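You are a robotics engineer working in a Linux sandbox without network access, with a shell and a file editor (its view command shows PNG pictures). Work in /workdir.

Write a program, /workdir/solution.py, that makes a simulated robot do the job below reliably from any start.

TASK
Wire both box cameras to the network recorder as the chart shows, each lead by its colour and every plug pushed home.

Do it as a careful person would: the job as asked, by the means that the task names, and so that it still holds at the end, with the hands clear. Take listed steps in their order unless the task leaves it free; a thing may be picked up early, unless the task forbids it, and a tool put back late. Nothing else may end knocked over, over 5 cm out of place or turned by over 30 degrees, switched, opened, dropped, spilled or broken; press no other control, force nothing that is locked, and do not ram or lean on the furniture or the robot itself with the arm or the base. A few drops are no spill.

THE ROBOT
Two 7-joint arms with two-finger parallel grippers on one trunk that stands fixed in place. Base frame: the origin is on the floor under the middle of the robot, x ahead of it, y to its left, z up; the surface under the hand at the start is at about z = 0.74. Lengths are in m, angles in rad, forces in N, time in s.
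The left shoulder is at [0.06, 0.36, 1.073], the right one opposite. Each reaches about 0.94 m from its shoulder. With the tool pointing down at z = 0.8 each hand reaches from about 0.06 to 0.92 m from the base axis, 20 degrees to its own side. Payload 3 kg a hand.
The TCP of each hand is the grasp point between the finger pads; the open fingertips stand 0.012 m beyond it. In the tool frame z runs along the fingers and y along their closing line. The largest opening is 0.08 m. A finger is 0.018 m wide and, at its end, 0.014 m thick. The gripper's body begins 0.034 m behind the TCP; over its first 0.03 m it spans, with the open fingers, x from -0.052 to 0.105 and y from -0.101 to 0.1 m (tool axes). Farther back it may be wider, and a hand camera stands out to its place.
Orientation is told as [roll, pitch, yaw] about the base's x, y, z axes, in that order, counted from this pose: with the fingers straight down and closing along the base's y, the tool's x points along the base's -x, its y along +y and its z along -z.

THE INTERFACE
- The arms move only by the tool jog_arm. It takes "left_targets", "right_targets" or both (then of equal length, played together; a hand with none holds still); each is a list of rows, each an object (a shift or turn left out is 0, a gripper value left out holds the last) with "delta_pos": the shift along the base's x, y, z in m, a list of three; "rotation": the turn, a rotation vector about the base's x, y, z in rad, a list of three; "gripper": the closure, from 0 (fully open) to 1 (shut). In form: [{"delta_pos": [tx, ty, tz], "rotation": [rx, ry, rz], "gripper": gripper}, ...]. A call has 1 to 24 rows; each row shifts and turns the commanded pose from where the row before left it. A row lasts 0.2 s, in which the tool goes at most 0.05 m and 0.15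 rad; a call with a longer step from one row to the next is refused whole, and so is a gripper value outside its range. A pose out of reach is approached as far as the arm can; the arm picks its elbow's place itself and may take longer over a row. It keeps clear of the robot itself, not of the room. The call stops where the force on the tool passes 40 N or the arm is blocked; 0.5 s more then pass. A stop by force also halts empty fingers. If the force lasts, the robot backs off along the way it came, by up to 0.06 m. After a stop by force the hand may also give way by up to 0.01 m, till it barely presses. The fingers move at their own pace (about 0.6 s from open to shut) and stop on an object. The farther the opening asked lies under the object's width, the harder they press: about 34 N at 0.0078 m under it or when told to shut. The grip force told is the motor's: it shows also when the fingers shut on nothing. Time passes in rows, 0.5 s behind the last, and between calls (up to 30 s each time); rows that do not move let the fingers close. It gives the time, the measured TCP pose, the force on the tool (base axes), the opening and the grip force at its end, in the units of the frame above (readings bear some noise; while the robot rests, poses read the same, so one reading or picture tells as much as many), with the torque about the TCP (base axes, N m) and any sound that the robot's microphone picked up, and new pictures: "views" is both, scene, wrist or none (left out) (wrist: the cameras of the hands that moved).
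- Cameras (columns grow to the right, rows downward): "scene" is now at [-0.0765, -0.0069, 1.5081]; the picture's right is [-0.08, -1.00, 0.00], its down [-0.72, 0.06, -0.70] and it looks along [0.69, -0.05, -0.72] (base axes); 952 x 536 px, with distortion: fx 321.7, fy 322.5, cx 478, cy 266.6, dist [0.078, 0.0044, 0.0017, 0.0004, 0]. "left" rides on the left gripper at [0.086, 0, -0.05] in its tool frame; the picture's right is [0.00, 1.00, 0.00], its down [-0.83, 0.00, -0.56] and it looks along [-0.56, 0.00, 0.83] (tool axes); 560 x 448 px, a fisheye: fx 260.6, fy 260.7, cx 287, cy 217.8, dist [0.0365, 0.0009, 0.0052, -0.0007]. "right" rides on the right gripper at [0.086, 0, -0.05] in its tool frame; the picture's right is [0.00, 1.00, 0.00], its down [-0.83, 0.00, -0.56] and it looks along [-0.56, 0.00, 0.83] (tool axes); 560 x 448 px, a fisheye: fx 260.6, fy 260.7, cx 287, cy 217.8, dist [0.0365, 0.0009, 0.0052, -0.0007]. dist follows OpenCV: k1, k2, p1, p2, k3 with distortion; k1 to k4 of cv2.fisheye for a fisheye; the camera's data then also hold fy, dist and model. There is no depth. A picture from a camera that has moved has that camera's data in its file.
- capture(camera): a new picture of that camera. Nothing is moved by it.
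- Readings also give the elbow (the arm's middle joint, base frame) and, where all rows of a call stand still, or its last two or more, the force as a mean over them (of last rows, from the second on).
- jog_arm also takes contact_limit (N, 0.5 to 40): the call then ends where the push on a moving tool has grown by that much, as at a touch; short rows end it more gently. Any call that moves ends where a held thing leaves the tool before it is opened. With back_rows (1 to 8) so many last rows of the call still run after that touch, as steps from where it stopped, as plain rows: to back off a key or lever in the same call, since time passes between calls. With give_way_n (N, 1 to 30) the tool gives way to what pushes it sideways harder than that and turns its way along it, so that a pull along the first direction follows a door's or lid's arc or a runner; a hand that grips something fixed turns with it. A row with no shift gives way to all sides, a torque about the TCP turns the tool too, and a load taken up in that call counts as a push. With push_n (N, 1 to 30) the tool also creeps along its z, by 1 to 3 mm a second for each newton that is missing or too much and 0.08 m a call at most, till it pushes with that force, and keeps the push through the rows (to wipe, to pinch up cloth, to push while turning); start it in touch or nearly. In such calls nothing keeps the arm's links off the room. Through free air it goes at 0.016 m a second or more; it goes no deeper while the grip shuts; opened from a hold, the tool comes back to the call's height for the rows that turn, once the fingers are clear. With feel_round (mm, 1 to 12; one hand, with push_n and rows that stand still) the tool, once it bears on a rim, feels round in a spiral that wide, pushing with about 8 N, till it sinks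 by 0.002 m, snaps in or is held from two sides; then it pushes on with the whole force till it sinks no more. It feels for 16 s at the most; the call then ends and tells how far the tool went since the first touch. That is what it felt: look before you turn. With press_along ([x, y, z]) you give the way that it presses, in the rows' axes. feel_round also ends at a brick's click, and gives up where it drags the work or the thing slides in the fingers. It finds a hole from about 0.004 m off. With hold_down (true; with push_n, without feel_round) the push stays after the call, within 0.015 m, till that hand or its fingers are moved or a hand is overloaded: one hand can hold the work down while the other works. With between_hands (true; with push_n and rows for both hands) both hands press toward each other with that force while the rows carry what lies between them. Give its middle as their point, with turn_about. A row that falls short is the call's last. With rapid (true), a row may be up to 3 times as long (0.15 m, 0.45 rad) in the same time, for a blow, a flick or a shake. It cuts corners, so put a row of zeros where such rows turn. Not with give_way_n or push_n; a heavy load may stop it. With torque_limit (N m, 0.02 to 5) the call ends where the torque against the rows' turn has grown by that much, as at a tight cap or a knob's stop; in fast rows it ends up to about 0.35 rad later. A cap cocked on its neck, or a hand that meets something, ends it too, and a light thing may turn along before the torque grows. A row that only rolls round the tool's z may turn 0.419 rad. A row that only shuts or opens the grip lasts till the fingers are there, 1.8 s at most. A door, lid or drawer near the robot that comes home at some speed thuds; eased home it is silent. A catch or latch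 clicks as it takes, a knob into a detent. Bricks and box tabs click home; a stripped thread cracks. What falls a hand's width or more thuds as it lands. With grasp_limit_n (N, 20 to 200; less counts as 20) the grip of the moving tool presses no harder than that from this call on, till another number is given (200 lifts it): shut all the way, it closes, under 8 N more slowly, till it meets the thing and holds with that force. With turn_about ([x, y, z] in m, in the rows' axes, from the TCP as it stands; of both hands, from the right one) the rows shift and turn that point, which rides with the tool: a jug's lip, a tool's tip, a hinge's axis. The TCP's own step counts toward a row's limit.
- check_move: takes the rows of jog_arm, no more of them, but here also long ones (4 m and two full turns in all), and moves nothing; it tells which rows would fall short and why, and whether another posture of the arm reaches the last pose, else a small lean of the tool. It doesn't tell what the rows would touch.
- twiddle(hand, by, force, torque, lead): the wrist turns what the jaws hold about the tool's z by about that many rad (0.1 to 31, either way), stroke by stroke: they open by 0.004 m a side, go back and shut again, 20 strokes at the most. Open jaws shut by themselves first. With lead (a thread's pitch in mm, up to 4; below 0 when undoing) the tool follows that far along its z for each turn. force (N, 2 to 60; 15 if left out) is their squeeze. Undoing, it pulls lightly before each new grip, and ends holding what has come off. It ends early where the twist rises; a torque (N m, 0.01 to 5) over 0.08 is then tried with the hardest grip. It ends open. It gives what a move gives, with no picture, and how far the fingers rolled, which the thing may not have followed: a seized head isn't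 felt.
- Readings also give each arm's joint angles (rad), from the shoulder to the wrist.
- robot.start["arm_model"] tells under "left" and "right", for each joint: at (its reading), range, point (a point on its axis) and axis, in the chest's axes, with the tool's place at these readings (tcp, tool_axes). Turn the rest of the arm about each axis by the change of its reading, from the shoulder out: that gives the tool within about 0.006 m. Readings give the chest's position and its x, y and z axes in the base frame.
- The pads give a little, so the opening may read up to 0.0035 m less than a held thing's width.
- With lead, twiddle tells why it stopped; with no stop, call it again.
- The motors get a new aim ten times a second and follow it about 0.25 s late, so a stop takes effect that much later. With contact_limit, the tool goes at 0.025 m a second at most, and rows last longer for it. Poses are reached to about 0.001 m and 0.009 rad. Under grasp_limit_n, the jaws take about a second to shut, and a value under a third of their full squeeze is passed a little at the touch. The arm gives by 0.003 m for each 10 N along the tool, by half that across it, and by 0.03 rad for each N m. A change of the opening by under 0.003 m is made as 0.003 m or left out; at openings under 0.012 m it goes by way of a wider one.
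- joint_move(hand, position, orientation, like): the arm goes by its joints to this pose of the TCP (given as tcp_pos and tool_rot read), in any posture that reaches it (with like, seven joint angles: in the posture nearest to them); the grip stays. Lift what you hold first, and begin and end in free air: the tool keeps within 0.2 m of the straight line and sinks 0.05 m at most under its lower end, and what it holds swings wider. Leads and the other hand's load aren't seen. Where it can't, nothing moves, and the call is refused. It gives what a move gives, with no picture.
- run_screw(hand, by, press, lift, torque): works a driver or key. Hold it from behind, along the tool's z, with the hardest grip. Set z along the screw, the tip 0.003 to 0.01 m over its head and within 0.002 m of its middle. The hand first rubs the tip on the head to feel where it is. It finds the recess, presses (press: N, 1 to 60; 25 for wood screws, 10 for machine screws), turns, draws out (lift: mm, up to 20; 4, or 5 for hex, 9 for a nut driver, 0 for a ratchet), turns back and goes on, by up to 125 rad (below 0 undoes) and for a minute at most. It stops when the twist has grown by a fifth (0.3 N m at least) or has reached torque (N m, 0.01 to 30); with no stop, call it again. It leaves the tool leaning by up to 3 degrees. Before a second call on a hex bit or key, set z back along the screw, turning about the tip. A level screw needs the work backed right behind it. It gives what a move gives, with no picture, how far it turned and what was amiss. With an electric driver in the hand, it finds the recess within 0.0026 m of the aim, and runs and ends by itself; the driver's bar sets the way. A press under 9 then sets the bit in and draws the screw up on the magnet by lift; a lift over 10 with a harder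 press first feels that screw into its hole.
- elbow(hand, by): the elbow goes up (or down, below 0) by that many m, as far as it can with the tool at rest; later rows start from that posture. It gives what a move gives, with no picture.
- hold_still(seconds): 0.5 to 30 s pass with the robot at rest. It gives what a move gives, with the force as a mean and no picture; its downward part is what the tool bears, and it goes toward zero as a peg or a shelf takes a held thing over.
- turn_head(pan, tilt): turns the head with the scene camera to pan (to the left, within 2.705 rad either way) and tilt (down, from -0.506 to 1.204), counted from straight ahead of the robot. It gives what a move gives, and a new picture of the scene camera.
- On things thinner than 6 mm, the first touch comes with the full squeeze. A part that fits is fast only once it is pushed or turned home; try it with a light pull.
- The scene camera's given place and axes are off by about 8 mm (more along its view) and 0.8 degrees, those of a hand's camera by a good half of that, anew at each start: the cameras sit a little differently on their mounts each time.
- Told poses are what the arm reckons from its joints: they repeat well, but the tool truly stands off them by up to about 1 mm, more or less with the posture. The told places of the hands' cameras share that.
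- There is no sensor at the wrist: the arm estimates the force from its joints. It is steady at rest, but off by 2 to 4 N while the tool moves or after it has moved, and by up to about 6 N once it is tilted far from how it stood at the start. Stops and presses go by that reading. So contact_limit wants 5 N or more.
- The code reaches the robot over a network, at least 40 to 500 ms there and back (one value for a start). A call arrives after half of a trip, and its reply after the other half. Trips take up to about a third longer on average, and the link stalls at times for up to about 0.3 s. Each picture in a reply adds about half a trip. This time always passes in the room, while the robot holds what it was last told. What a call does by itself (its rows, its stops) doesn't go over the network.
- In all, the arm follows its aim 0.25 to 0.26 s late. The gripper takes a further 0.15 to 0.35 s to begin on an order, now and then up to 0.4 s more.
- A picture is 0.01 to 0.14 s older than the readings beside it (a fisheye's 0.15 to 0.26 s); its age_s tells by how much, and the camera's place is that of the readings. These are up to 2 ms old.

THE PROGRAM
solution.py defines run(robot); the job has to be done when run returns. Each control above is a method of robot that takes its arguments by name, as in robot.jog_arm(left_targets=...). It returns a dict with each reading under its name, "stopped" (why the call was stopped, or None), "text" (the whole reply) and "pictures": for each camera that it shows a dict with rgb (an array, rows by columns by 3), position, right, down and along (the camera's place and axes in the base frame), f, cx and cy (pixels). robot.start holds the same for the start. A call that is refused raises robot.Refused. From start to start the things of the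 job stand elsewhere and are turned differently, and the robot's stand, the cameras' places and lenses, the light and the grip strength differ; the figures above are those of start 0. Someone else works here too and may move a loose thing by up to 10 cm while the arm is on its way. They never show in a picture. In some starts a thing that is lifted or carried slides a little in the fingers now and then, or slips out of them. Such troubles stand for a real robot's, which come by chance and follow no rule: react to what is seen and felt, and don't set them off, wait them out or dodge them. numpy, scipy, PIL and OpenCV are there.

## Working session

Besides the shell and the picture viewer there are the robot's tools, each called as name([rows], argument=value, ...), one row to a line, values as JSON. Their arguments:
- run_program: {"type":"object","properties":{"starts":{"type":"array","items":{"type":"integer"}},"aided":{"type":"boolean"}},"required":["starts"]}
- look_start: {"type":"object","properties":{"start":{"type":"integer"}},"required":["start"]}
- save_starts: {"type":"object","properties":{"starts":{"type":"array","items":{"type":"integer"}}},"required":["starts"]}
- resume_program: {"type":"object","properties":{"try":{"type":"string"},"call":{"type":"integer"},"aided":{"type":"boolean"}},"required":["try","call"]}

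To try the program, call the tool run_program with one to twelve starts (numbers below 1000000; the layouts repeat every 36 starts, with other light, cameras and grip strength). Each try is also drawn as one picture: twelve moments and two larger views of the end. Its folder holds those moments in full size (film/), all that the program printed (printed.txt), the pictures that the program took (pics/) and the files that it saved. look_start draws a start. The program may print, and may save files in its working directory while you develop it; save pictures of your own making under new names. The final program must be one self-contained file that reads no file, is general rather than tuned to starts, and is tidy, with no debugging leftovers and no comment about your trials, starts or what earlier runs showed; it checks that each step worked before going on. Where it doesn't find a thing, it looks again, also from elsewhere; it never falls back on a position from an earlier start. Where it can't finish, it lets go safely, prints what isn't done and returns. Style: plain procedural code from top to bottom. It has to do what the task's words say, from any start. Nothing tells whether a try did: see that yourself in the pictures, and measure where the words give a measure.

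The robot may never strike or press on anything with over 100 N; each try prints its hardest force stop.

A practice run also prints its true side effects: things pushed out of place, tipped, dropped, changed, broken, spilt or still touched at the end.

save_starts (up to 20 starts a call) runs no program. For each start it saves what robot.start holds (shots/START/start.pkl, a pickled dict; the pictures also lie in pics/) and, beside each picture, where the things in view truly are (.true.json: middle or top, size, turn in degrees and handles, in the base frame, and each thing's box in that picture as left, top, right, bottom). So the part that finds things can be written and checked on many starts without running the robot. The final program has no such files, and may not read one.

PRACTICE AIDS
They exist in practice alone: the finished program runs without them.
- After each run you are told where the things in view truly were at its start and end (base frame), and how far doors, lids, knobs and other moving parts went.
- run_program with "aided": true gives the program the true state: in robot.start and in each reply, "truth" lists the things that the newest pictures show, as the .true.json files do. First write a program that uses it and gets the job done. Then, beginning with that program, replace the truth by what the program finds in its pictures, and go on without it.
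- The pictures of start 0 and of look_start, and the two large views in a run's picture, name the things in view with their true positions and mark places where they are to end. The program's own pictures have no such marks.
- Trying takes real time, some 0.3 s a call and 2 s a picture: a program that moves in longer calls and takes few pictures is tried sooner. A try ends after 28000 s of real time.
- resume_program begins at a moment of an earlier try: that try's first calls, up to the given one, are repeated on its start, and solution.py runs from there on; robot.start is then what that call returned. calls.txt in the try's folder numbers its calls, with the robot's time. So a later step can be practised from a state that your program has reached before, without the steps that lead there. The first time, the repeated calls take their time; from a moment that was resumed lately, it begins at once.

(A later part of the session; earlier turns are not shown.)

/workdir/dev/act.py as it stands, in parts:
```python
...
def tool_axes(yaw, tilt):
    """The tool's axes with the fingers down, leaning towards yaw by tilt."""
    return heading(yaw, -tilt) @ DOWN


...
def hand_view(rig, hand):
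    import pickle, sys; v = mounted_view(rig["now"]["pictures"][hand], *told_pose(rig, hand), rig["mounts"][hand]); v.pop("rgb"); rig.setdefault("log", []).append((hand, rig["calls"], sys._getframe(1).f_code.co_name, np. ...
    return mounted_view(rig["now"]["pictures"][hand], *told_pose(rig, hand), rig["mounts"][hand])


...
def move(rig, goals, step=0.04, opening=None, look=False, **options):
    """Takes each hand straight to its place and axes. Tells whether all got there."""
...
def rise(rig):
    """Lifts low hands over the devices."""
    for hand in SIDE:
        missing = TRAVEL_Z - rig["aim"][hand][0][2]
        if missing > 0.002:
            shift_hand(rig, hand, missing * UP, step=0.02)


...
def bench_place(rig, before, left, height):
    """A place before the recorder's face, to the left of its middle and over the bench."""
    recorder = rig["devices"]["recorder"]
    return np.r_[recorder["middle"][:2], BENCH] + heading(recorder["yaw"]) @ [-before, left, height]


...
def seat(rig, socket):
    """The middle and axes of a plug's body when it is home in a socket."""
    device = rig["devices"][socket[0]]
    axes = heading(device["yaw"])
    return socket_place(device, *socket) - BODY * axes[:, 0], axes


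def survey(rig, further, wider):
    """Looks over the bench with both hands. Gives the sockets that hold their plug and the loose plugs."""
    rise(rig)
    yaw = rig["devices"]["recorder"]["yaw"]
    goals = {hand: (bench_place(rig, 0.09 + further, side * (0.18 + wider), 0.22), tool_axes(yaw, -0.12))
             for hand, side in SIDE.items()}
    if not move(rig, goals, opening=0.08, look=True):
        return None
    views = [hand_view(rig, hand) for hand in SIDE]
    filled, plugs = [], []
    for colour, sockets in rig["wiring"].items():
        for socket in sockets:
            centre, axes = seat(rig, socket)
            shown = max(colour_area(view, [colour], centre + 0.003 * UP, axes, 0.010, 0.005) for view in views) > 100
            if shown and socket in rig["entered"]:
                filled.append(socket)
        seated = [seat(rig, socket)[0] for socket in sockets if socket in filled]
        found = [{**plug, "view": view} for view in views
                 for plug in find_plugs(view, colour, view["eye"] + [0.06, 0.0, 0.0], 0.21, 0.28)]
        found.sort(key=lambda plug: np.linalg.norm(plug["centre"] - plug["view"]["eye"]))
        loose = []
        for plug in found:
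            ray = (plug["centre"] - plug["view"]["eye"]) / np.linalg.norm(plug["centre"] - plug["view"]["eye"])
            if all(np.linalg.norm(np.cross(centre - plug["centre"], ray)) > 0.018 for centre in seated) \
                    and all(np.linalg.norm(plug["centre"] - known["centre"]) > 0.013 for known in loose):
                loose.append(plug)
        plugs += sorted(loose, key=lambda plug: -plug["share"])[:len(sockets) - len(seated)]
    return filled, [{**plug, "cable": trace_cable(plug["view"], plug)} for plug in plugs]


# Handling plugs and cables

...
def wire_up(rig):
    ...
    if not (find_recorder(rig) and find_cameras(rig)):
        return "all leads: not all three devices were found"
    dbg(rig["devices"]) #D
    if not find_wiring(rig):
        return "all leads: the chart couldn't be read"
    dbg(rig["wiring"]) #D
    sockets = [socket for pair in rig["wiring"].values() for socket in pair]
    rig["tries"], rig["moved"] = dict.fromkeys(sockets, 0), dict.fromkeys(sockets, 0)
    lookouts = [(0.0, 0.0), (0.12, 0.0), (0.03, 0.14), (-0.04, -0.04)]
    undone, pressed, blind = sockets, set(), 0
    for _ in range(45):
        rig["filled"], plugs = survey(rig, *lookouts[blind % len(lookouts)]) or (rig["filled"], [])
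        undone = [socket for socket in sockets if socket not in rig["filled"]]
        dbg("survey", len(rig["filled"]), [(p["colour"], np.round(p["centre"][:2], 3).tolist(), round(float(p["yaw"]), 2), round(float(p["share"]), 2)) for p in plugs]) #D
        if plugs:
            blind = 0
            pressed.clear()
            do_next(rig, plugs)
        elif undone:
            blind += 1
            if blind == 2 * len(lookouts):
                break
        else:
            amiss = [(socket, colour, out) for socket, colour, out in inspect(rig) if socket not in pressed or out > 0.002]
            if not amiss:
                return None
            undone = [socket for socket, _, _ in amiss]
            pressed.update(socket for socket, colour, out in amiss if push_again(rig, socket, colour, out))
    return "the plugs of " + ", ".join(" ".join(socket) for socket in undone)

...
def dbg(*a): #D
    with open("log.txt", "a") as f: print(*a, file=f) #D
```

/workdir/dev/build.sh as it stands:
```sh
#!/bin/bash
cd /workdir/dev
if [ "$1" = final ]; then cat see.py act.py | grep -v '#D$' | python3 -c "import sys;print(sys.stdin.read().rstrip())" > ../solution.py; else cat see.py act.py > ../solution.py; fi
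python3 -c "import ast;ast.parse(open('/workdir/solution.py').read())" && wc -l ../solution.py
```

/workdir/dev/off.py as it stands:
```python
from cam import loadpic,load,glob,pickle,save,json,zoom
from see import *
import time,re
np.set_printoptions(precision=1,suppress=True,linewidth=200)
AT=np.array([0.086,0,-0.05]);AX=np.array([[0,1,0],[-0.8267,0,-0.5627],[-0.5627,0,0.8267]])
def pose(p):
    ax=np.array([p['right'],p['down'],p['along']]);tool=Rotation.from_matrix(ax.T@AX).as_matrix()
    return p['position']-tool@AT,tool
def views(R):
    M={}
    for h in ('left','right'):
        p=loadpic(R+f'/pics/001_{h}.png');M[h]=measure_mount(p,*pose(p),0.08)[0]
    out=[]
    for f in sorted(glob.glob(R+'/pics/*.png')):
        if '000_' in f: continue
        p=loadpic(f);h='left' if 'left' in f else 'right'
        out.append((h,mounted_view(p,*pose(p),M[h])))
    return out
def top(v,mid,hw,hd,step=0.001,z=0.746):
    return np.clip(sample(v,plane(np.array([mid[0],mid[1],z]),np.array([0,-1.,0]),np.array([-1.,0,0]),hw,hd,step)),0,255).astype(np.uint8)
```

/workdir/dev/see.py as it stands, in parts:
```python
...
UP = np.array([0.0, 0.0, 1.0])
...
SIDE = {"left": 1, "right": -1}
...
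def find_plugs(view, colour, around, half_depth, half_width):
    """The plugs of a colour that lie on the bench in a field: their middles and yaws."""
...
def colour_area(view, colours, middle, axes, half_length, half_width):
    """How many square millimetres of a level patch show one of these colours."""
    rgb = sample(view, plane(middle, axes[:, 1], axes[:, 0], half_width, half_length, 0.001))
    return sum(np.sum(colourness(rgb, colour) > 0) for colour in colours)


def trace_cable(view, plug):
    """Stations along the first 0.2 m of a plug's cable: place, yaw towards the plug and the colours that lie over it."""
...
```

```bash
cd /workdir/dev; cat see.py | sed -n 80,435p
```

```text
def project(view, points):
    """Pixels of points in the base frame; those that the camera can't see fall outside the picture."""
    x, y, z = np.moveaxis((points - view["eye"]) @ view["axes"].T, -1, 0)
    k = view["dist"]
    if view["fisheye"]:
        off_axis = np.hypot(x, y) + 1e-12
        angle = np.arctan2(off_axis, z)
        a2 = angle * angle
        scale = angle * (1 + a2 * (k[0] + a2 * (k[1] + a2 * (k[2] + a2 * k[3])))) / off_axis
        u, v, seen = x * scale, y * scale, angle < 1.08
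    else:
        seen = z > 0.05
        x, y = x / np.maximum(z, 0.05), y / np.maximum(z, 0.05)
        r2 = x * x + y * y
        scale = 1 + r2 * (k[0] + r2 * (k[1] + r2 * k[4]))
        u = x * scale + 2 * k[2] * x * y + k[3] * (r2 + 2 * x * x)
        v = y * scale + 2 * k[3] * x * y + k[2] * (r2 + 2 * y * y)
    return np.where(seen[..., None], np.stack([u, v], -1) * view["focal"] + view["centre"], -99.0).astype(np.float32)


def sample(view, points):
    """The picture's colours at a two-dimensional array of points; black where there are none."""
    return cv2.remap(view["rgb"], project(view, points), None, cv2.INTER_LINEAR)


def plane(middle, right, down, half_width, half_height, step):
    """A grid of points on a plane."""
    across = np.arange(-round(half_width / step), round(half_width / step) + 1) * step
    along = np.arange(-round(half_height / step), round(half_height / step) + 1) * step
    return middle + across[None, :, None] * right + along[:, None, None] * down


def colourness(rgb, colour):
    """Above 0 where the pixels have the lead's colour, and about 1 where they have it in full."""
    logs = np.log(rgb + 8.0)
    red, blue = logs[..., 0] - logs[..., 1], logs[..., 2] - logs[..., 1]
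    if colour == "blue":
        return np.minimum(blue - red - 0.22, 2 * blue - 0.1) / 0.45
    if colour == "red":
        return (red + 0.5 * blue - 0.35) / 0.5
    if colour == "green":
        return np.minimum(-red - 0.15, -blue - 0.15) / 0.35
    return np.minimum(-blue - 0.48 - 0.9 * np.maximum(red, 0.1), 3 * red + 0.3) / 0.45


def fit_edges(view, outline, find_edge, centre, axes, leeway, reaches):
    """Moves a rigid thing till its outline lies on the picture's edges.

    leeway tells how far it may be off, in shifts along and turns about its own axes.
    Gives its pose and the share of the outline that was found."""
    moved = np.zeros(6)
    for reach in reaches:
        points, normals = outline(centre + axes @ moved[:3], axes @ turn(moved[3:]))
        pixel = np.linalg.norm(points.mean(0) - view["eye"]) / view["focal"][0]
        steps = np.arange(-2 * (reach + 4), 2 * (reach + 4) + 1) * 0.5
        offsets, found = find_edge(sample(view, points[:, None] + pixel * steps[None, :, None] * normals[:, None]), steps)
        slopes = np.hstack([normals @ axes, np.cross(points - centre - axes @ moved[:3], normals) @ axes]) / pixel
        change, misses = np.zeros(6), offsets
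        for tolerance in (reach, reach / 2, reach / 4 + 0.3, 0.5):
            weights = found / (1 + (misses / tolerance) ** 2)
            matrix = slopes.T @ (weights[:, None] * slopes) + np.diag(1 / np.square(leeway))
            change = np.linalg.solve(matrix, slopes.T @ (weights * offsets) - moved / np.square(leeway))
            misses = offsets - slopes @ change
        moved += change
    return centre + axes @ moved[:3], axes @ turn(moved[3:]), np.mean(found & (np.abs(misses) < 1.0))


def blend_edge(profiles, steps, strength):
    """Per profile, the place near its strongest step at which the colours of both sides are mixed evenly."""
    index = np.argmax(strength[:, 6:-6], axis=1) + 6
    rows = np.arange(len(profiles))
    around = profiles[rows[:, None], index[:, None] + np.arange(-5, 6)]
    inner, outer = around[:, :2].mean(1), around[:, -2:].mean(1)
    contrast = np.sum((inner - outer) ** 2, -1) + 1e-6
    share = np.clip(np.einsum("nkc,nc->nk", around - outer[:, None], inner - outer) / contrast[:, None], 0, 1)
    return steps[index] + 0.5 * (share.sum(1) - 5.5), inner, outer


def step_strength(values):
    """How much the values fall from just inside each place to just outside it."""
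    smooth = cv2.blur(values.astype(np.float32), (5, 1))
    return np.roll(smooth, 3, axis=1) - np.roll(smooth, -3, axis=1)


def dark_edge(profiles, steps):
    offsets, inner, outer = blend_edge(profiles, steps, step_strength(-np.log(profiles.mean(-1) + 20)))
    return offsets, outer.mean(-1) > 1.4 * inner.mean(-1) + 5


def colour_edge(profiles, steps, colour):
    offsets, inner, outer = blend_edge(profiles, steps, step_strength(np.clip(colourness(profiles, colour), -0.3, 0.6)))
    return offsets, (colourness(inner, colour) > 0) & (colourness(outer, colour) < 0.1)


def pad_outline(width, eye):
    """Points on the edges of both black finger pads, with outward normals, in the tool frame."""
    points, normals = [], []
    for side in (-1, 1):
        for t in np.linspace(0, 1, 8):
            y = side * (width / 2 + 0.0025 + 0.0045 * t)
            points += [[0.0087, y, 0.010], [-0.0087, y, -0.00515],
                       [0.0087, side * (width / 2 + 0.00935), -0.003 + 0.011 * t],
                       [-0.006 + 0.012 * t, side * (width / 2 + 0.0082), -0.00515]]
            edges = [[0, -1, 0], [0, 1, 0], [0, 0, side], [side, 0, 0]]
            normals += list(np.cross(np.array(points[-4:]) - eye, edges))
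    return np.array(points), np.array(normals) / np.linalg.norm(normals, axis=1, keepdims=True)


def measure_mount(picture, tcp, tool, width):
    """A hand camera's true place and axes in the tool frame, from its view of the pads, and how well they fit."""
    view = make_view(picture)
    told = (view["eye"] - tcp) @ tool
    points, normals = pad_outline(width, told)
    points = points - told
    sideways, forward = np.arange(-0.018, 0.0181, 0.0012), np.arange(-0.03, 0.0301, 0.002)
    shifts = np.stack(np.meshgrid(sideways, sideways, forward), -1).reshape(-1, 3) @ view["axes"]

    def brightness(out):
        return np.log(sample(view, view["eye"] + shifts[:, None] + (points + out * normals)[::3] @ tool.T).mean(-1) + 20)

    shift = shifts[np.argmax(np.clip(brightness(0.001) - brightness(-0.001), -0.7, 0.7).mean(1))]
    at, axes, share = fit_edges(view, lambda at, axes: (at + points @ axes.T, normals @ axes.T), dark_edge,
                                view["eye"] + shift, tool, [0.03] * 3 + [0.01] * 3, (4, 3, 2, 2))
    return (told + (view["eye"] - at) @ axes, view["axes"] @ axes), share


def body_outline(kind, eye, centre, axes):
    """Points on the silhouette of a plug's body, with outward normals."""
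    radius = PLUG[kind]["radius"]
    half = PLUG[kind]["half"] - radius
    eye = (eye - centre) @ axes
    points, normals = [], []
    for along, first, second in ((0, 1, 2), (1, 2, 0), (2, 0, 1)):
        for sign1, sign2 in ((-1, -1), (-1, 1), (1, -1), (1, 1)):
            if (sign1 * eye[first] > half[first]) == (sign2 * eye[second] > half[second]):
                continue
            edge = np.zeros((12, 3))
            edge[:, along] = np.linspace(-1, 1, 12) * half[along]
            edge[:, first], edge[:, second] = sign1 * half[first], sign2 * half[second]
            normal = np.cross(edge - eye, np.eye(3)[along])
            normal *= (np.sign(np.sum(normal * edge, 1)) / np.linalg.norm(normal, axis=1))[:, None]
            points.append(edge + radius * normal)
            normals.append(normal)
    return centre + np.vstack(points) @ axes.T, np.vstack(normals) @ axes.T


def fit_plug(view, colour, centre, axes, leeway, reaches=(8, 4, 2, 2)):
    """A plug's middle and axes near a guess, and the share of its outline that shows."""
    return fit_edges(view, lambda at, turned: body_outline(KIND[colour], view["eye"], at, turned),
                     lambda profiles, steps: colour_edge(profiles, steps, colour), centre, axes, leeway, reaches)


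def socket_kind(label):
    return "power" if "12V" in label else "net"


def hole_shape(kind, right, up):
    if kind == "net":
        return (np.abs(right) < 0.0065) & (np.abs(up) < 0.0045)
    return np.hypot(right, up) < 0.0033


def face_template(name, step):
    """The shades of a device's front from 0.03 m over its sockets down; the dark recorder's with the bench around it."""
    device = DEVICES[name]
    margin, below = (0.012, 0.045) if name == "recorder" else (-0.003, 0.016)
    grid = plane(np.array([0.0, (0.03 - below) / 2]), np.array([1.0, 0.0]), np.array([0.0, -1.0]),
                 device["half"] + margin, (0.03 + below) / 2, step / 3)
    right, up = grid[..., 0], grid[..., 1]
    shades = np.where((np.abs(right) < device["half"]) & (up > BENCH - SOCKET_Z), device["shade"], 0.65)
    for label, place in device["sockets"].items():
        if name == "recorder":
            shades[(np.abs(right - place) < 0.0115) & (np.abs(up) < 0.0106)] = 0.4
        shades[(np.abs(right - place) < 0.014) & (np.abs(up - device["label"]) < 0.005)] = device["print"]
        shades[hole_shape(socket_kind(label), right - place, up)] = 0.15
    shades = cv2.resize(shades.astype(np.float32), None, fx=1 / 3, fy=1 / 3, interpolation=cv2.INTER_AREA)
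    return cv2.GaussianBlur(shades, (0, 0), 0.7)


def search_face(view, name, around, yaws, depths, half_width, step):
    """The best match of a device's front on upright planes near a place: its middle, yaw and score."""
    template = face_template(name, step)
    best = {"score": -1.0}
    for yaw in yaws:
        ahead, left, _ = heading(yaw).T
        grid = plane(around + (0.03 - step * len(template) / 2) * UP, -left, -UP,
                     half_width + DEVICES[name]["half"] + 0.015, step * (len(template) / 2 + 1), step)
        for depth in depths:
            shades = cv2.GaussianBlur(sample(view, grid + depth * ahead).mean(-1), (0, 0), 0.8)
            scores = cv2.matchTemplate(shades, template, cv2.TM_CCOEFF_NORMED)
            _, score, _, (column, _) = cv2.minMaxLoc(scores)
            if score > best["score"]:
                middle = around + depth * ahead - (column - (scores.shape[1] - 1) / 2) * step * left
                best = {"middle": middle, "yaw": yaw, "score": score}
    return best


def find_hole(view, kind, near, yaw, reach, margin):
    """The middle of a socket's dark hole on the face's plane, within reach of a place, or None."""
    step = 0.0002
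    right = -heading(yaw)[:, 1]
    half = np.array([0.0065, 0.0045] if kind == "net" else [0.0033, 0.0033]) + margin
    grid = plane(np.zeros(2), np.array([1.0, 0.0]), np.array([0.0, 1.0]), half[0], half[1], step)
    template = cv2.GaussianBlur(1 - hole_shape(kind, grid[..., 0], grid[..., 1]).astype(np.float32), (0, 0), 2)
    patch = sample(view, plane(near, right, -UP, half[0] + reach, half[1] + reach, step)).min(-1)
    scores = cv2.matchTemplate(patch, template, cv2.TM_CCOEFF_NORMED)
    _, score, _, peak = cv2.minMaxLoc(scores)
    middle = (np.array(scores.shape[::-1]) - 1) / 2
    if score < 0.75 or np.any(np.abs(peak - middle) > middle - 1):
        return None
    column, row = peak
    fine = [(a - c) / (2 * (a - 2 * b + c) - 1e-9)
            for a, b, c in (scores[row, column - 1:column + 2], scores[row - 1:row + 2, column])]
    shift = (peak - middle + fine) * step
    return near + shift[0] * right - shift[1] * UP


def socket_place(device, name, label):
    return device["middle"] - DEVICES[name]["sockets"][label] * heading(device["yaw"])[:, 1]


def measure_device(view, name, guess, half_width):
    """A device's middle and yaw from a near view of its sockets, or None."""
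    device = search_face(view, name, guess["middle"], guess["yaw"] + np.arange(-2, 3) * 0.035,
                         np.arange(-0.045, 0.046, 0.003), half_width, 0.002)
    if device["score"] < 0.5:
        return None
    for reach in (0.005, 0.002):
        holes = {label: find_hole(view, socket_kind(label), socket_place(device, name, label), device["yaw"], reach, 0.003)
                 for label in DEVICES[name]["sockets"]}
        rays = {label: (hole - view["eye"]) / np.linalg.norm(hole - view["eye"])
                for label, hole in holes.items() if hole is not None}
        if len(rays) < min(4, len(holes)):
            return None

        def misses(pose):
            places = [socket_place({"middle": pose[:3], "yaw": pose[3]}, name, label) - view["eye"] for label in rays]
            return np.r_[np.cross(places, list(rays.values())).ravel() / 0.0002,
                         (pose[2] - SOCKET_Z) / 0.001, (pose[3] - guess["yaw"]) / 0.02]

        fit = least_squares(misses, np.r_[device["middle"], device["yaw"]], loss="soft_l1", x_scale=0.001)
        device.update(middle=fit.x[:3], yaw=fit.x[3])
    return device if np.median(np.abs(fit.fun)) < 2 else None


def find_chart(view, around, yaw):
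    """The middle of the chart's row of boxes near a place, and the sheet's axes, or None."""
    step = 0.002
    grid = plane(np.zeros(2), np.array([1.0, 0.0]), np.array([0.0, 1.0]), 0.208, 0.044, step)
    template = np.full(grid.shape[:2], 0.8, np.float32)
    for middle, half_width, shade, _ in CHART.values():
        template[(np.abs(grid[..., 0] - middle) < half_width) & (np.abs(grid[..., 1]) < 0.036)] = shade
    matches = []
    for turned in yaw + np.arange(-3, 4) * 0.05:
        axes = heading(turned, CHART_LEAN)
        for depth in np.arange(-0.08, 0.081, 0.008):
            grid = plane(around + depth * axes[:, 0], -axes[:, 1], -axes[:, 2], 0.33, 0.11, step)
            scores = cv2.matchTemplate(sample(view, grid).mean(-1), template, cv2.TM_CCOEFF_NORMED)
            _, score, _, (column, row) = cv2.minMaxLoc(scores)
            matches.append((score, grid[row + template.shape[0] // 2, column + template.shape[1] // 2], axes))
    score, middle, axes = max(matches, key=lambda match: match[0])
    dbg("chart", round(score, 2), np.round(middle, 3), np.round(axes[:, 0], 2)) #D
    return (middle, axes) if score > 0.55 else None


def read_chart(view, middle, axes):
    """Per colour, the two sockets at which its line ends on the chart, or None where that isn't plain."""
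    under, right, down = middle - 0.045 * axes[:, 2], -axes[:, 1], -axes[:, 2]
    paper = np.median(sample(view, plane(under, right, down, 0.2, 0.003, 0.001)), (0, 1)) + 1
    wiring = {colour: [] for colour in KIND}
    for name, (box, _, _, scale) in CHART.items():
        for label, place in DEVICES[name]["sockets"].items():
            strip = sample(view, plane(under + (box + scale * place) * right, right, down, 0.009, 0.003, 0.001))
            ink = max(1 - strip.mean(0) / paper, key=np.linalg.norm)
            if np.linalg.norm(ink) > 0.25:
                wiring[max(INK, key=lambda colour: ink @ INK[colour])].append((name, label))
    plain = all(sorted(name == "recorder" for name, _ in sockets) == [False, True]
                and all(socket_kind(label) == KIND[colour] for _, label in sockets) for colour, sockets in wiring.items())
    return wiring if plain else None


def disc(size):
    return cv2.getStructuringElement(cv2.MORPH_ELLIPSE, (size, size))


def cable_shown(view, colour, place, axes):
    """How much of a short stretch at a place has a cable of this colour running along it."""
    strip = sample(view, plane(place, axes[:, 1], axes[:, 0], 0.008, 0.008, 0.001))
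    return np.clip(colourness(strip, colour).max(1) * 2 + 0.7, 0, 1).mean()


def find_plugs(view, colour, around, half_depth, half_width):
    """The plugs of a colour that lie on the bench in a field: their middles and yaws."""
    height = BENCH + PLUG[KIND[colour]]["half"][2]
    grid = plane(np.r_[around[:2], height], np.array([0.0, 1.0, 0.0]), np.array([1.0, 0.0, 0.0]),
                 half_width, half_depth, 0.001)
    rgb = cv2.GaussianBlur(sample(view, grid), (0, 0), 0.8)
    mask = (colourness(rgb, colour) > 0).astype(np.uint8)
    crossing = np.any([colourness(rgb, other) > 0 for other in KIND if other != colour], 0).astype(np.uint8)
    bridged = cv2.morphologyEx(mask, cv2.MORPH_CLOSE, disc(13)) & cv2.dilate(crossing, disc(5))
    mask = cv2.morphologyEx(mask, cv2.MORPH_CLOSE, disc(3)) | bridged
    _, _, stats, middles = cv2.connectedComponentsWithStats(cv2.morphologyEx(mask, cv2.MORPH_OPEN, disc(9)))
    yaws = np.linspace(-np.pi, np.pi, 90, endpoint=False)
    ahead = np.stack([np.cos(yaws), np.sin(yaws), 0 * yaws], -1)[:, None]
    along = np.arange(-0.036, 0.0361, 0.001)
    plugs = []
    for area, (column, row) in zip(stats[1:, cv2.CC_STAT_AREA], middles[1:]):
        if not 150 < area < 1500:
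            continue
        centre = grid[0, 0] + [row * 0.001, column * 0.001, 0.0]
        filled = np.clip(colourness(sample(view, centre + along[None, :, None] * ahead), colour) * 2 + 0.3, 0, 1)
        scores = filled[:, along < -0.012].mean(1) - filled[:, along > 0.022].mean(1)
        scores = np.convolve(np.r_[scores[-1], scores, scores[0]], np.ones(3) / 3, "valid")
        centre, axes, share = fit_plug(view, colour, centre, heading(yaws[np.argmax(scores)]),
                                       [0.01, 0.01, 1e-5, 1e-4, 1e-4, 0.2], (4, 3, 2))
        behind, before = (cable_shown(view, colour, centre + sign * 0.03 * axes[:, 0], axes) for sign in (-1, 1))
        if share > 0.45 and abs(behind - before) > 0.15:
            nose = axes[:, 0] if behind >= before else -axes[:, 0]
            plugs.append({"colour": colour, "centre": centre, "yaw": np.arctan2(nose[1], nose[0]), "share": share})
    return plugs


def others(colour):
    return [other for other in KIND if other != colour]


def colour_area(view, colours, middle, axes, half_length, half_width):
    """How many square millimetres of a level patch show one of these colours."""
    rgb = sample(view, plane(middle, axes[:, 1], axes[:, 0], half_width, half_length, 0.001))
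    return sum(np.sum(colourness(rgb, colour) > 0) for colour in colours)


def trace_cable(view, plug):
    """Stations along the first 0.2 m of a plug's cable: place, yaw towards the plug and the colours that lie over it."""
    colour, yaw = plug["colour"], plug["yaw"]
    place = np.r_[plug["centre"][:2], BENCH + 0.004] - 0.014 * heading(yaw)[:, 0]
    stations, last_shown = [], 0
    while len(stations) < min(40, last_shown + 8):
        yaws = yaw + np.linspace(-0.4, 0.4, 17)
        backs = -np.stack([np.cos(yaws), np.sin(yaws), 0 * yaws], -1)
        rgb = sample(view, place + np.arange(0.003, 0.016, 0.001)[None, :, None] * backs[:, None])
        crossed = np.max([colourness(rgb, other) for other in others(colour)], 0)
        shown = np.clip(np.maximum(colourness(rgb, colour), np.minimum(crossed, -0.1)), -0.5, 1)
        scores = shown.mean(1) - 0.6 * (yaws - yaw) ** 2
        if scores.max() < -0.3:
            break
        yaw = yaws[np.argmax(scores)]
        axes = heading(yaw)
        rgb = sample(view, plane(place - 0.0025 * axes[:, 0], axes[:, 1], axes[:, 0], 0.002, 0.002, 0.0005))
        own = colourness(rgb, colour).max(1)
        over = [other for other in others(colour) if np.any((own < 0) & (colourness(rgb, other)[:, 4] > 0.1))]
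        place = place - 0.005 * axes[:, 0]
        stations.append({"place": place, "yaw": yaw, "over": over})
        if own.min() > 0:
            last_shown = len(stations)
    return stations[:last_shown]
```

```bash
cd /workdir/dev; cp act.py act_v2.py; cp see.py see_v2.py; python3 - <<'EOF'
s = open('act.py').read()
a = s.index('def survey(rig, further, wider):')
b = s.index('# Handling plugs and cables')
new = '''def take_stock(rig, views, sightings):
    """The sockets that hold their plug and the loose plugs, each once, from views and the plugs sighted in them."""
    filled, plugs = [], []
    for colour, sockets in rig["wiring"].items():
        for socket in sockets:
            centre, axes = seat(rig, socket)
            shown = max(colour_area(view, [colour], centre + 0.003 * UP, axes, 0.010, 0.005) for view in views) > 100
            if shown and socket in rig["entered"]:
                filled.append(socket)
        seated = [seat(rig, socket)[0] for socket in sockets if socket in filled]
        found = [plug for plug in sightings if plug["colour"] == colour]
        found.sort(key=lambda plug: np.linalg.norm(plug["centre"] - plug["view"]["eye"]))
        loose = []
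        for plug in found:
            ray = (plug["centre"] - plug["view"]["eye"]) / np.linalg.norm(plug["centre"] - plug["view"]["eye"])
            if all(np.linalg.norm(np.cross(centre - plug["centre"], ray)) > 0.018 for centre in seated) \\
                    and all(np.linalg.norm(plug["centre"] - known["centre"]) > 0.013 for known in loose):
                loose.append(plug)
        plugs += sorted(loose, key=lambda plug: -plug["share"])[:len(sockets) - len(seated)]
    return filled, plugs


def survey(rig):
    """Looks over the bench, from further places while a plug is missing. Notes the filled sockets, gives the loose plugs."""
    yaw = rig["devices"]["recorder"]["yaw"]
    views, sightings, plugs = [], [], []
    for before, aside in ((0.09, 0.18), (0.21, 0.18), (0.12, 0.32), (0.05, 0.14)):
        rise(rig)
        goals = {hand: (bench_place(rig, before, side * aside, 0.22), tool_axes(yaw, -0.12)) for hand, side in SIDE.items()}
        if not move(rig, goals, opening=0.08, look=True):
            continue
        for hand in SIDE:
            view = hand_view(rig, hand)
            views.append(view)
            sightings += [{**plug, "view": view} for colour in rig["wiring"]
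                          for plug in find_plugs(view, colour, view["eye"] + [0.06, 0.0, 0.0], 0.21, 0.28)]
        rig["filled"], plugs = take_stock(rig, views, sightings)
        if len(rig["filled"]) + len(plugs) == 2 * len(rig["wiring"]):
            break
        dbg("  lookout", before, "left missing", 8 - len(rig["filled"]) - len(plugs)) #D
    return [{**plug, "cable": trace_cable(plug["view"], plug)} for plug in plugs]


'''
s = s[:a] + new + s[b:]
s = s.replace('''    lookouts = [(0.0, 0.0), (0.12, 0.0), (0.03, 0.14), (-0.04, -0.04)]
''', '')
s = s.replace('''        rig["filled"], plugs = survey(rig, *lookouts[blind % len(lookouts)]) or (rig["filled"], [])
''', '''        plugs = survey(rig)
''')
s = s.replace('''            if blind == 2 * len(lookouts):
''', '''            if blind == 2:
''')
open('act.py','w').write(s)
EOF
diff act_v2.py act.py; awk 'length>124 && !/#D$/ {print FILENAME": "FNR": "length}' see.py act.py; cat t2.py
```

```text
199,207c199,200
< def survey(rig, further, wider):
<     """Looks over the bench with both hands. Gives the sockets that hold their plug and the loose plugs."""
<     rise(rig)
<     yaw = rig["devices"]["recorder"]["yaw"]
<     goals = {hand: (bench_place(rig, 0.09 + further, side * (0.18 + wider), 0.22), tool_axes(yaw, -0.12))
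<              for hand, side in SIDE.items()}
<     if not move(rig, goals, opening=0.08, look=True):
<         return None
<     views = [hand_view(rig, hand) for hand in SIDE]
---
> def take_stock(rig, views, sightings):
>     """The sockets that hold their plug and the loose plugs, each once, from views and the plugs sighted in them."""
216,217c209
<         found = [{**plug, "view": view} for view in views
<                  for plug in find_plugs(view, colour, view["eye"] + [0.06, 0.0, 0.0], 0.21, 0.28)]
---
>         found = [plug for plug in sightings if plug["colour"] == colour]
226c218,239
<     return filled, [{**plug, "cable": trace_cable(plug["view"], plug)} for plug in plugs]
---
>     return filled, plugs
> 
> 
> def survey(rig):
>     """Looks over the bench, from further places while a plug is missing. Notes the filled sockets, gives the loose plugs."""
>     yaw = rig["devices"]["recorder"]["yaw"]
>     views, sightings, plugs = [], [], []
>     for before, aside in ((0.09, 0.18), (0.21, 0.18), (0.12, 0.32), (0.05, 0.14)):
>         rise(rig)
>         goals = {hand: (bench_place(rig, before, side * aside, 0.22), tool_axes(yaw, -0.12)) for hand, side in SIDE.items()}
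>         if not move(rig, goals, opening=0.08, look=True):
>             continue
>         for hand in SIDE:
>             view = hand_view(rig, hand)
>             views.append(view)
>             sightings += [{**plug, "view": view} for colour in rig["wiring"]
>                           for plug in find_plugs(view, colour, view["eye"] + [0.06, 0.0, 0.0], 0.21, 0.28)]
>         rig["filled"], plugs = take_stock(rig, views, sightings)
>         if len(rig["filled"]) + len(plugs) == 2 * len(rig["wiring"]):
>             break
>         dbg("  lookout", before, "left missing", 8 - len(rig["filled"]) - len(plugs)) #D
>     return [{**plug, "cable": trace_cable(plug["view"], plug)} for plug in plugs]
670d682
<     lookouts = [(0.0, 0.0), (0.12, 0.0), (0.03, 0.14), (-0.04, -0.04)]
673c685
<         rig["filled"], plugs = survey(rig, *lookouts[blind % len(lookouts)]) or (rig["filled"], [])
---
>         plugs = survey(rig)
682c694
<             if blind == 2 * len(lookouts):
---
>             if blind == 2:
act.py: 222: 125
import sys
from off import *
import see
see.dbg=lambda *a:None
R='/workdir/runs/'+sys.argv[1]; y0=float(sys.argv[2]); ya,yb=float(sys.argv[3]),float(sys.argv[4])
vs=views(R); sv=[(h,v) for h,v in vs if 0.955<v['tcp'][2]<0.965 and v['tool'][0,2]<-0.05]
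pairs=[(sv[i][1],sv[i+1][1]) for i in range(0,len(sv)-1,2)]
tiles=[]
for k,(l,r) in enumerate(pairs):
    mid=[0.64,(ya+yb)/2]; hw=(yb-ya)/2
    a,b=top(l,mid,hw,0.17,0.0015),top(r,mid,hw,0.17,0.0015)
    ys=mid[1]-(np.arange(a.shape[1])-a.shape[1]//2)*0.0015
    t=np.ascontiguousarray(np.where((ys>y0)[None,:,None],a,b)); cv2.putText(t,str(k),(4,t.shape[0]-6),0,0.6,(0,0,0),2); tiles.append(t)
tiles=tiles[:int(sys.argv[5])]
while len(tiles)%5: tiles.append(tiles[0]*0)
from PIL import Image
Image.fromarray(np.vstack([np.hstack(tiles[i:i+5]) for i in range(0,len(tiles),5)])).save('t.png'); print(len(pairs))
```

```bash
cd /workdir/dev; python3 - <<'EOF'
s = open('act.py').read()
s = s.replace('"""Looks over the bench, from further places while a plug is missing. Notes the filled sockets, gives the loose plugs."""', '"""Looks over the bench, from more places while a plug is missing. Notes the filled sockets; gives the loose plugs."""')
open('act.py','w').write(s)
EOF
awk 'length>124 && !/#D$/ {print FILENAME": "FNR": "length}' see.py act.py; grep -E "^job|draw|aside|^survey" ../runs/024_start684017/log.txt | cut -c1-260; cat summ.py
```

```text
survey 0 [('blue', [0.703, 0.086], -0.04, 0.9), ('blue', [0.698, 0.37], 0.05, 0.86), ('yellow', [0.746, -0.327], 0.0, 0.89), ('yellow', [0.729, -0.044], 0.09, 0.88), ('red', [0.732, 0.163], -0.03, 0.85), ('red', [0.728, 0.004], -0.01, 0.83), ('green', [0.68, -
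job 9 35.1 green [ 0.705 -0.092  0.746] -0.15 ('recorder', '12V B') (0, False, 0, np.float64(0.009385977408338492)) set()
survey 1 [('blue', [0.703, 0.086], -0.03, 0.89), ('blue', [0.698, 0.37], 0.06, 0.86), ('yellow', [0.73, -0.044], 0.1, 0.89), ('yellow', [0.747, -0.328], 0.0, 0.88), ('red', [0.732, 0.163], -0.03, 0.86), ('red', [0.729, 0.008], -0.0, 0.83), ('green', [0.681, -0
job 28 68.0 green [ 0.681 -0.246  0.746] -0.11 ('grey camera', '12V') (0, False, 0, 0) set()
survey 2 [('blue', [0.702, 0.085], -0.03, 0.89), ('blue', [0.698, 0.37], 0.05, 0.85), ('yellow', [0.73, -0.044], 0.11, 0.89), ('yellow', [0.747, -0.328], 0.01, 0.89), ('red', [0.732, 0.163], -0.03, 0.86), ('red', [0.728, 0.005], -0.03, 0.83)]
job 45 98.9 red [0.732 0.163 0.746] -0.03 ('white camera', '12V') (0, False, 0, np.float64(0.1399309205411378)) set()
survey 3 [('blue', [0.702, 0.085], -0.03, 0.92), ('blue', [0.698, 0.37], 0.05, 0.86), ('yellow', [0.73, -0.044], 0.1, 0.89), ('yellow', [0.747, -0.327], 0.03, 0.89), ('red', [0.708, 0.057], -0.76, 0.83)]
job 65 135.5 red [0.708 0.057 0.746] -0.76 ('recorder', '12V A') (0, False, 0, 0) set()
    draw left [0.658 0.117 0.754] -1.21 12 -1.75 0.1 103
survey 3 [('blue', [0.734, 0.23], 0.78, 0.89), ('blue', [0.698, 0.37], 0.06, 0.86), ('yellow', [0.73, -0.044], 0.12, 0.9), ('yellow', [0.747, -0.328], 0.01, 0.89), ('red', [0.734, 0.197], 0.44, 0.88)]
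job 76 159.3 red [0.734 0.197 0.746] 0.44 ('recorder', '12V A') (0, False, 1, 0) set()
    draw left [0.646 0.178 0.754] -0.46 15 -1.5 0.16 125
survey 3 [('blue', [0.698, 0.37], 0.05, 0.9), ('blue', [0.675, 0.332], 1.52, 0.71), ('yellow', [0.746, -0.328], 0.01, 0.89), ('yellow', [0.729, -0.044], 0.11, 0.88), ('red', [0.697, 0.311], 1.1, 0.67)]
job 88 184.6 red [0.697 0.311 0.746] 1.1 ('recorder', '12V A') (0, False, 0, 0) set()
    draw left [0.643 0.245 0.754] 0.3 14 -1.25 0.04 585
survey 3 [('blue', [0.698, 0.37], 0.06, 0.86), ('blue', [0.674, 0.332], 1.52, 0.76), ('yellow', [0.747, -0.328], 0.01, 0.9), ('yellow', [0.73, -0.044], 0.12, 0.88), ('red', [0.71, 0.308], 0.79, 0.75)]
job 98 202.3 red [0.71  0.308 0.746] 0.79 ('recorder', '12V A') (0, False, 0, 0) set()
    draw left [0.646 0.255 0.754] 0.24 13 1.5 0.04 299
survey 3 [('blue', [0.698, 0.37], 0.05, 0.85), ('blue', [0.675, 0.334], 1.47, 0.51), ('yellow', [0.747, -0.328], -0.0, 0.89), ('yellow', [0.73, -0.044], 0.1, 0.86), ('red', [0.715, 0.249], 0.61, 0.85)]
job 108 219.9 yellow [ 0.747 -0.328  0.746] -0.0 ('grey camera', 'NET') (0, True, 0, np.float64(0.12163481900095793)) set()
    draw right [ 0.713 -0.33   0.754] 0.05 3 0.0 0.04 20
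survey 3 [('blue', [0.697, 0.37], 0.07, 0.89), ('blue', [0.675, 0.334], 1.44, 0.47), ('yellow', [0.73, -0.044], 0.12, 0.88), ('yellow', [0.707, -0.33], 0.03, 0.85), ('red', [0.715, 0.249], 0.6, 0.85)]
job 118 238.2 yellow [ 0.707 -0.33   0.746] 0.03 ('grey camera', 'NET') (0, True, 0, np.float64(0.12158973400674059)) set()
survey 4 [('blue', [0.697, 0.37], 0.05, 0.88), ('blue', [0.675, 0.334], 1.46, 0.51), ('yellow', [0.73, -0.044], 0.08, 0.88), ('red', [0.715, 0.249], 0.6, 0.85)]
job 136 270.3 yellow [ 0.73  -0.044  0.746] 0.08 ('recorder', 'CH 1') (0, True, 0, 0) set()
survey 5 [('blue', [0.697, 0.37], 0.05, 0.86), ('blue', [0.674, 0.334], 1.45, 0.47), ('red', [0.715, 0.249], 0.6, 0.85)]
job 156 309.1 blue [0.697 0.37  0.746] 0.05 ('white camera', 'NET') (0, True, 0, np.float64(0.1536821865009004)) set()
    draw left [0.653 0.369 0.754] 0.1 5 0.0 0.04 20
survey 5 [('blue', [0.657, 0.369], 0.02, 0.85), ('blue', [0.675, 0.334], 1.47, 0.53), ('red', [0.715, 0.249], 0.59, 0.85)]
job 166 326.8 blue [0.657 0.369 0.746] 0.02 ('white camera', 'NET') (0, True, 0, np.float64(0.15426561111441733)) set()
survey 6 [('blue', [0.675, 0.333], 1.48, 0.53), ('red', [0.715, 0.249], 0.59, 0.85)]
job 184 360.0 blue [0.675 0.333 0.746] 1.48 ('recorder', 'CH 3') (0, True, 2, 0) {'red'}
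  aside red [0.715 0.249 0.746] [0.537 0.323 0.744] left True
survey 6 [('red', [0.554, 0.317], -0.24, 0.64)]
job 201 392.5 red [0.554 0.317 0.746] -0.24 ('recorder', '12V A') (1, False, 0, 0) set()
survey 7 [('blue', [0.674, 0.332], 1.51, 0.82)]
job 223 437.8 blue [0.674 0.332 0.746] 1.51 ('recorder', 'CH 3') (0, True, 1, 0) {'red'}
    draw left [0.647 0.182 0.754] 0.66 28 -1.0 0.04 50
survey 7 [('blue', [0.678, 0.344], 1.5, 0.83)]
job 233 456.3 blue [0.678 0.344 0.746] 1.5 ('recorder', 'CH 3') (0, True, 1, 0) {'red'}
    draw left [0.636 0.212 0.754] 0.35 26 -1.0 0.04 50
survey 7 [('blue', [0.691, 0.356], 1.2, 0.78)]
job 243 473.3 blue [0.691 0.356 0.746] 1.2 ('recorder', 'CH 3') (0, True, 0, 0) set()
    draw left [0.631 0.244 0.754] 0.55 22 -0.25 0.1 61
survey 7 [('blue', [0.653, 0.316], 0.57, 0.69)]
job 253 493.3 blue [0.653 0.316 0.746] 0.57 ('recorder', 'CH 3') (0, True, 0, 0) set()
survey 8 []
import sys,glob,re
for d in sorted(glob.glob(f'/workdir/runs/{sys.argv[1]}_start*'),key=lambda d:int(d.split('start')[-1])):
    L=open(d+'/log.txt').read().split('\n');P=[l for l in open(d+'/printed.txt').read().split('\n') if l]
    seq=''
    for l in L:
        w=l.split()
        if not w: continue
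        if w[0]=='job': seq+=' '+w[3][0].upper()+('r' if 'recorder' in l else 'c');t=w[2]
        elif w[0]=='aside': seq+='(aside '+w[1][0]+('' if w[-1]=='True' else '-none' if w[-2]=='None' else '-FAIL')+')'
        elif w[0]=='draw': seq+='(draw)'
        elif w[0]=='entered': seq+='.'
        elif w[0]=='inserted': seq+='+' if w[1]=='True' else 'X'
        elif w[0]=='again': seq+=' again'+w[-1][0]
        elif w[0]=='no' or w[0]=='not': seq+='['+' '.join(w[:4])+']'
        elif w[0]=='short': seq+='[short]'
        elif w[0]=='call' and (' None stopped' not in l): seq+='{'+' '.join(w[1:5])+'}'
        elif w[0]=='call' and 'as was asked' not in l: seq+='{'+l.strip()[:90]+'}'
    ins=[float(re.search(r'\) (\S+) ',l).group(1)) for l in L if 'inspect' in l]
    print(d.split('_')[-1],seq,'| insp',(min(ins),max(ins),len(ins)) if ins else None,'|',t,P[-1][:100] if P else None)
```

```bash
cd /workdir/dev; ./build.sh; python3 -c "print([36*(1500+7*i)+l for i,l in enumerate((12,17,34,2,22,12,17,5,9,19,26,31))])"
```

```text
1170 ../solution.py
[54012, 54269, 54538, 54758, 55030, 55272, 55529, 55769, 56025, 56287, 56546, 56803]
```

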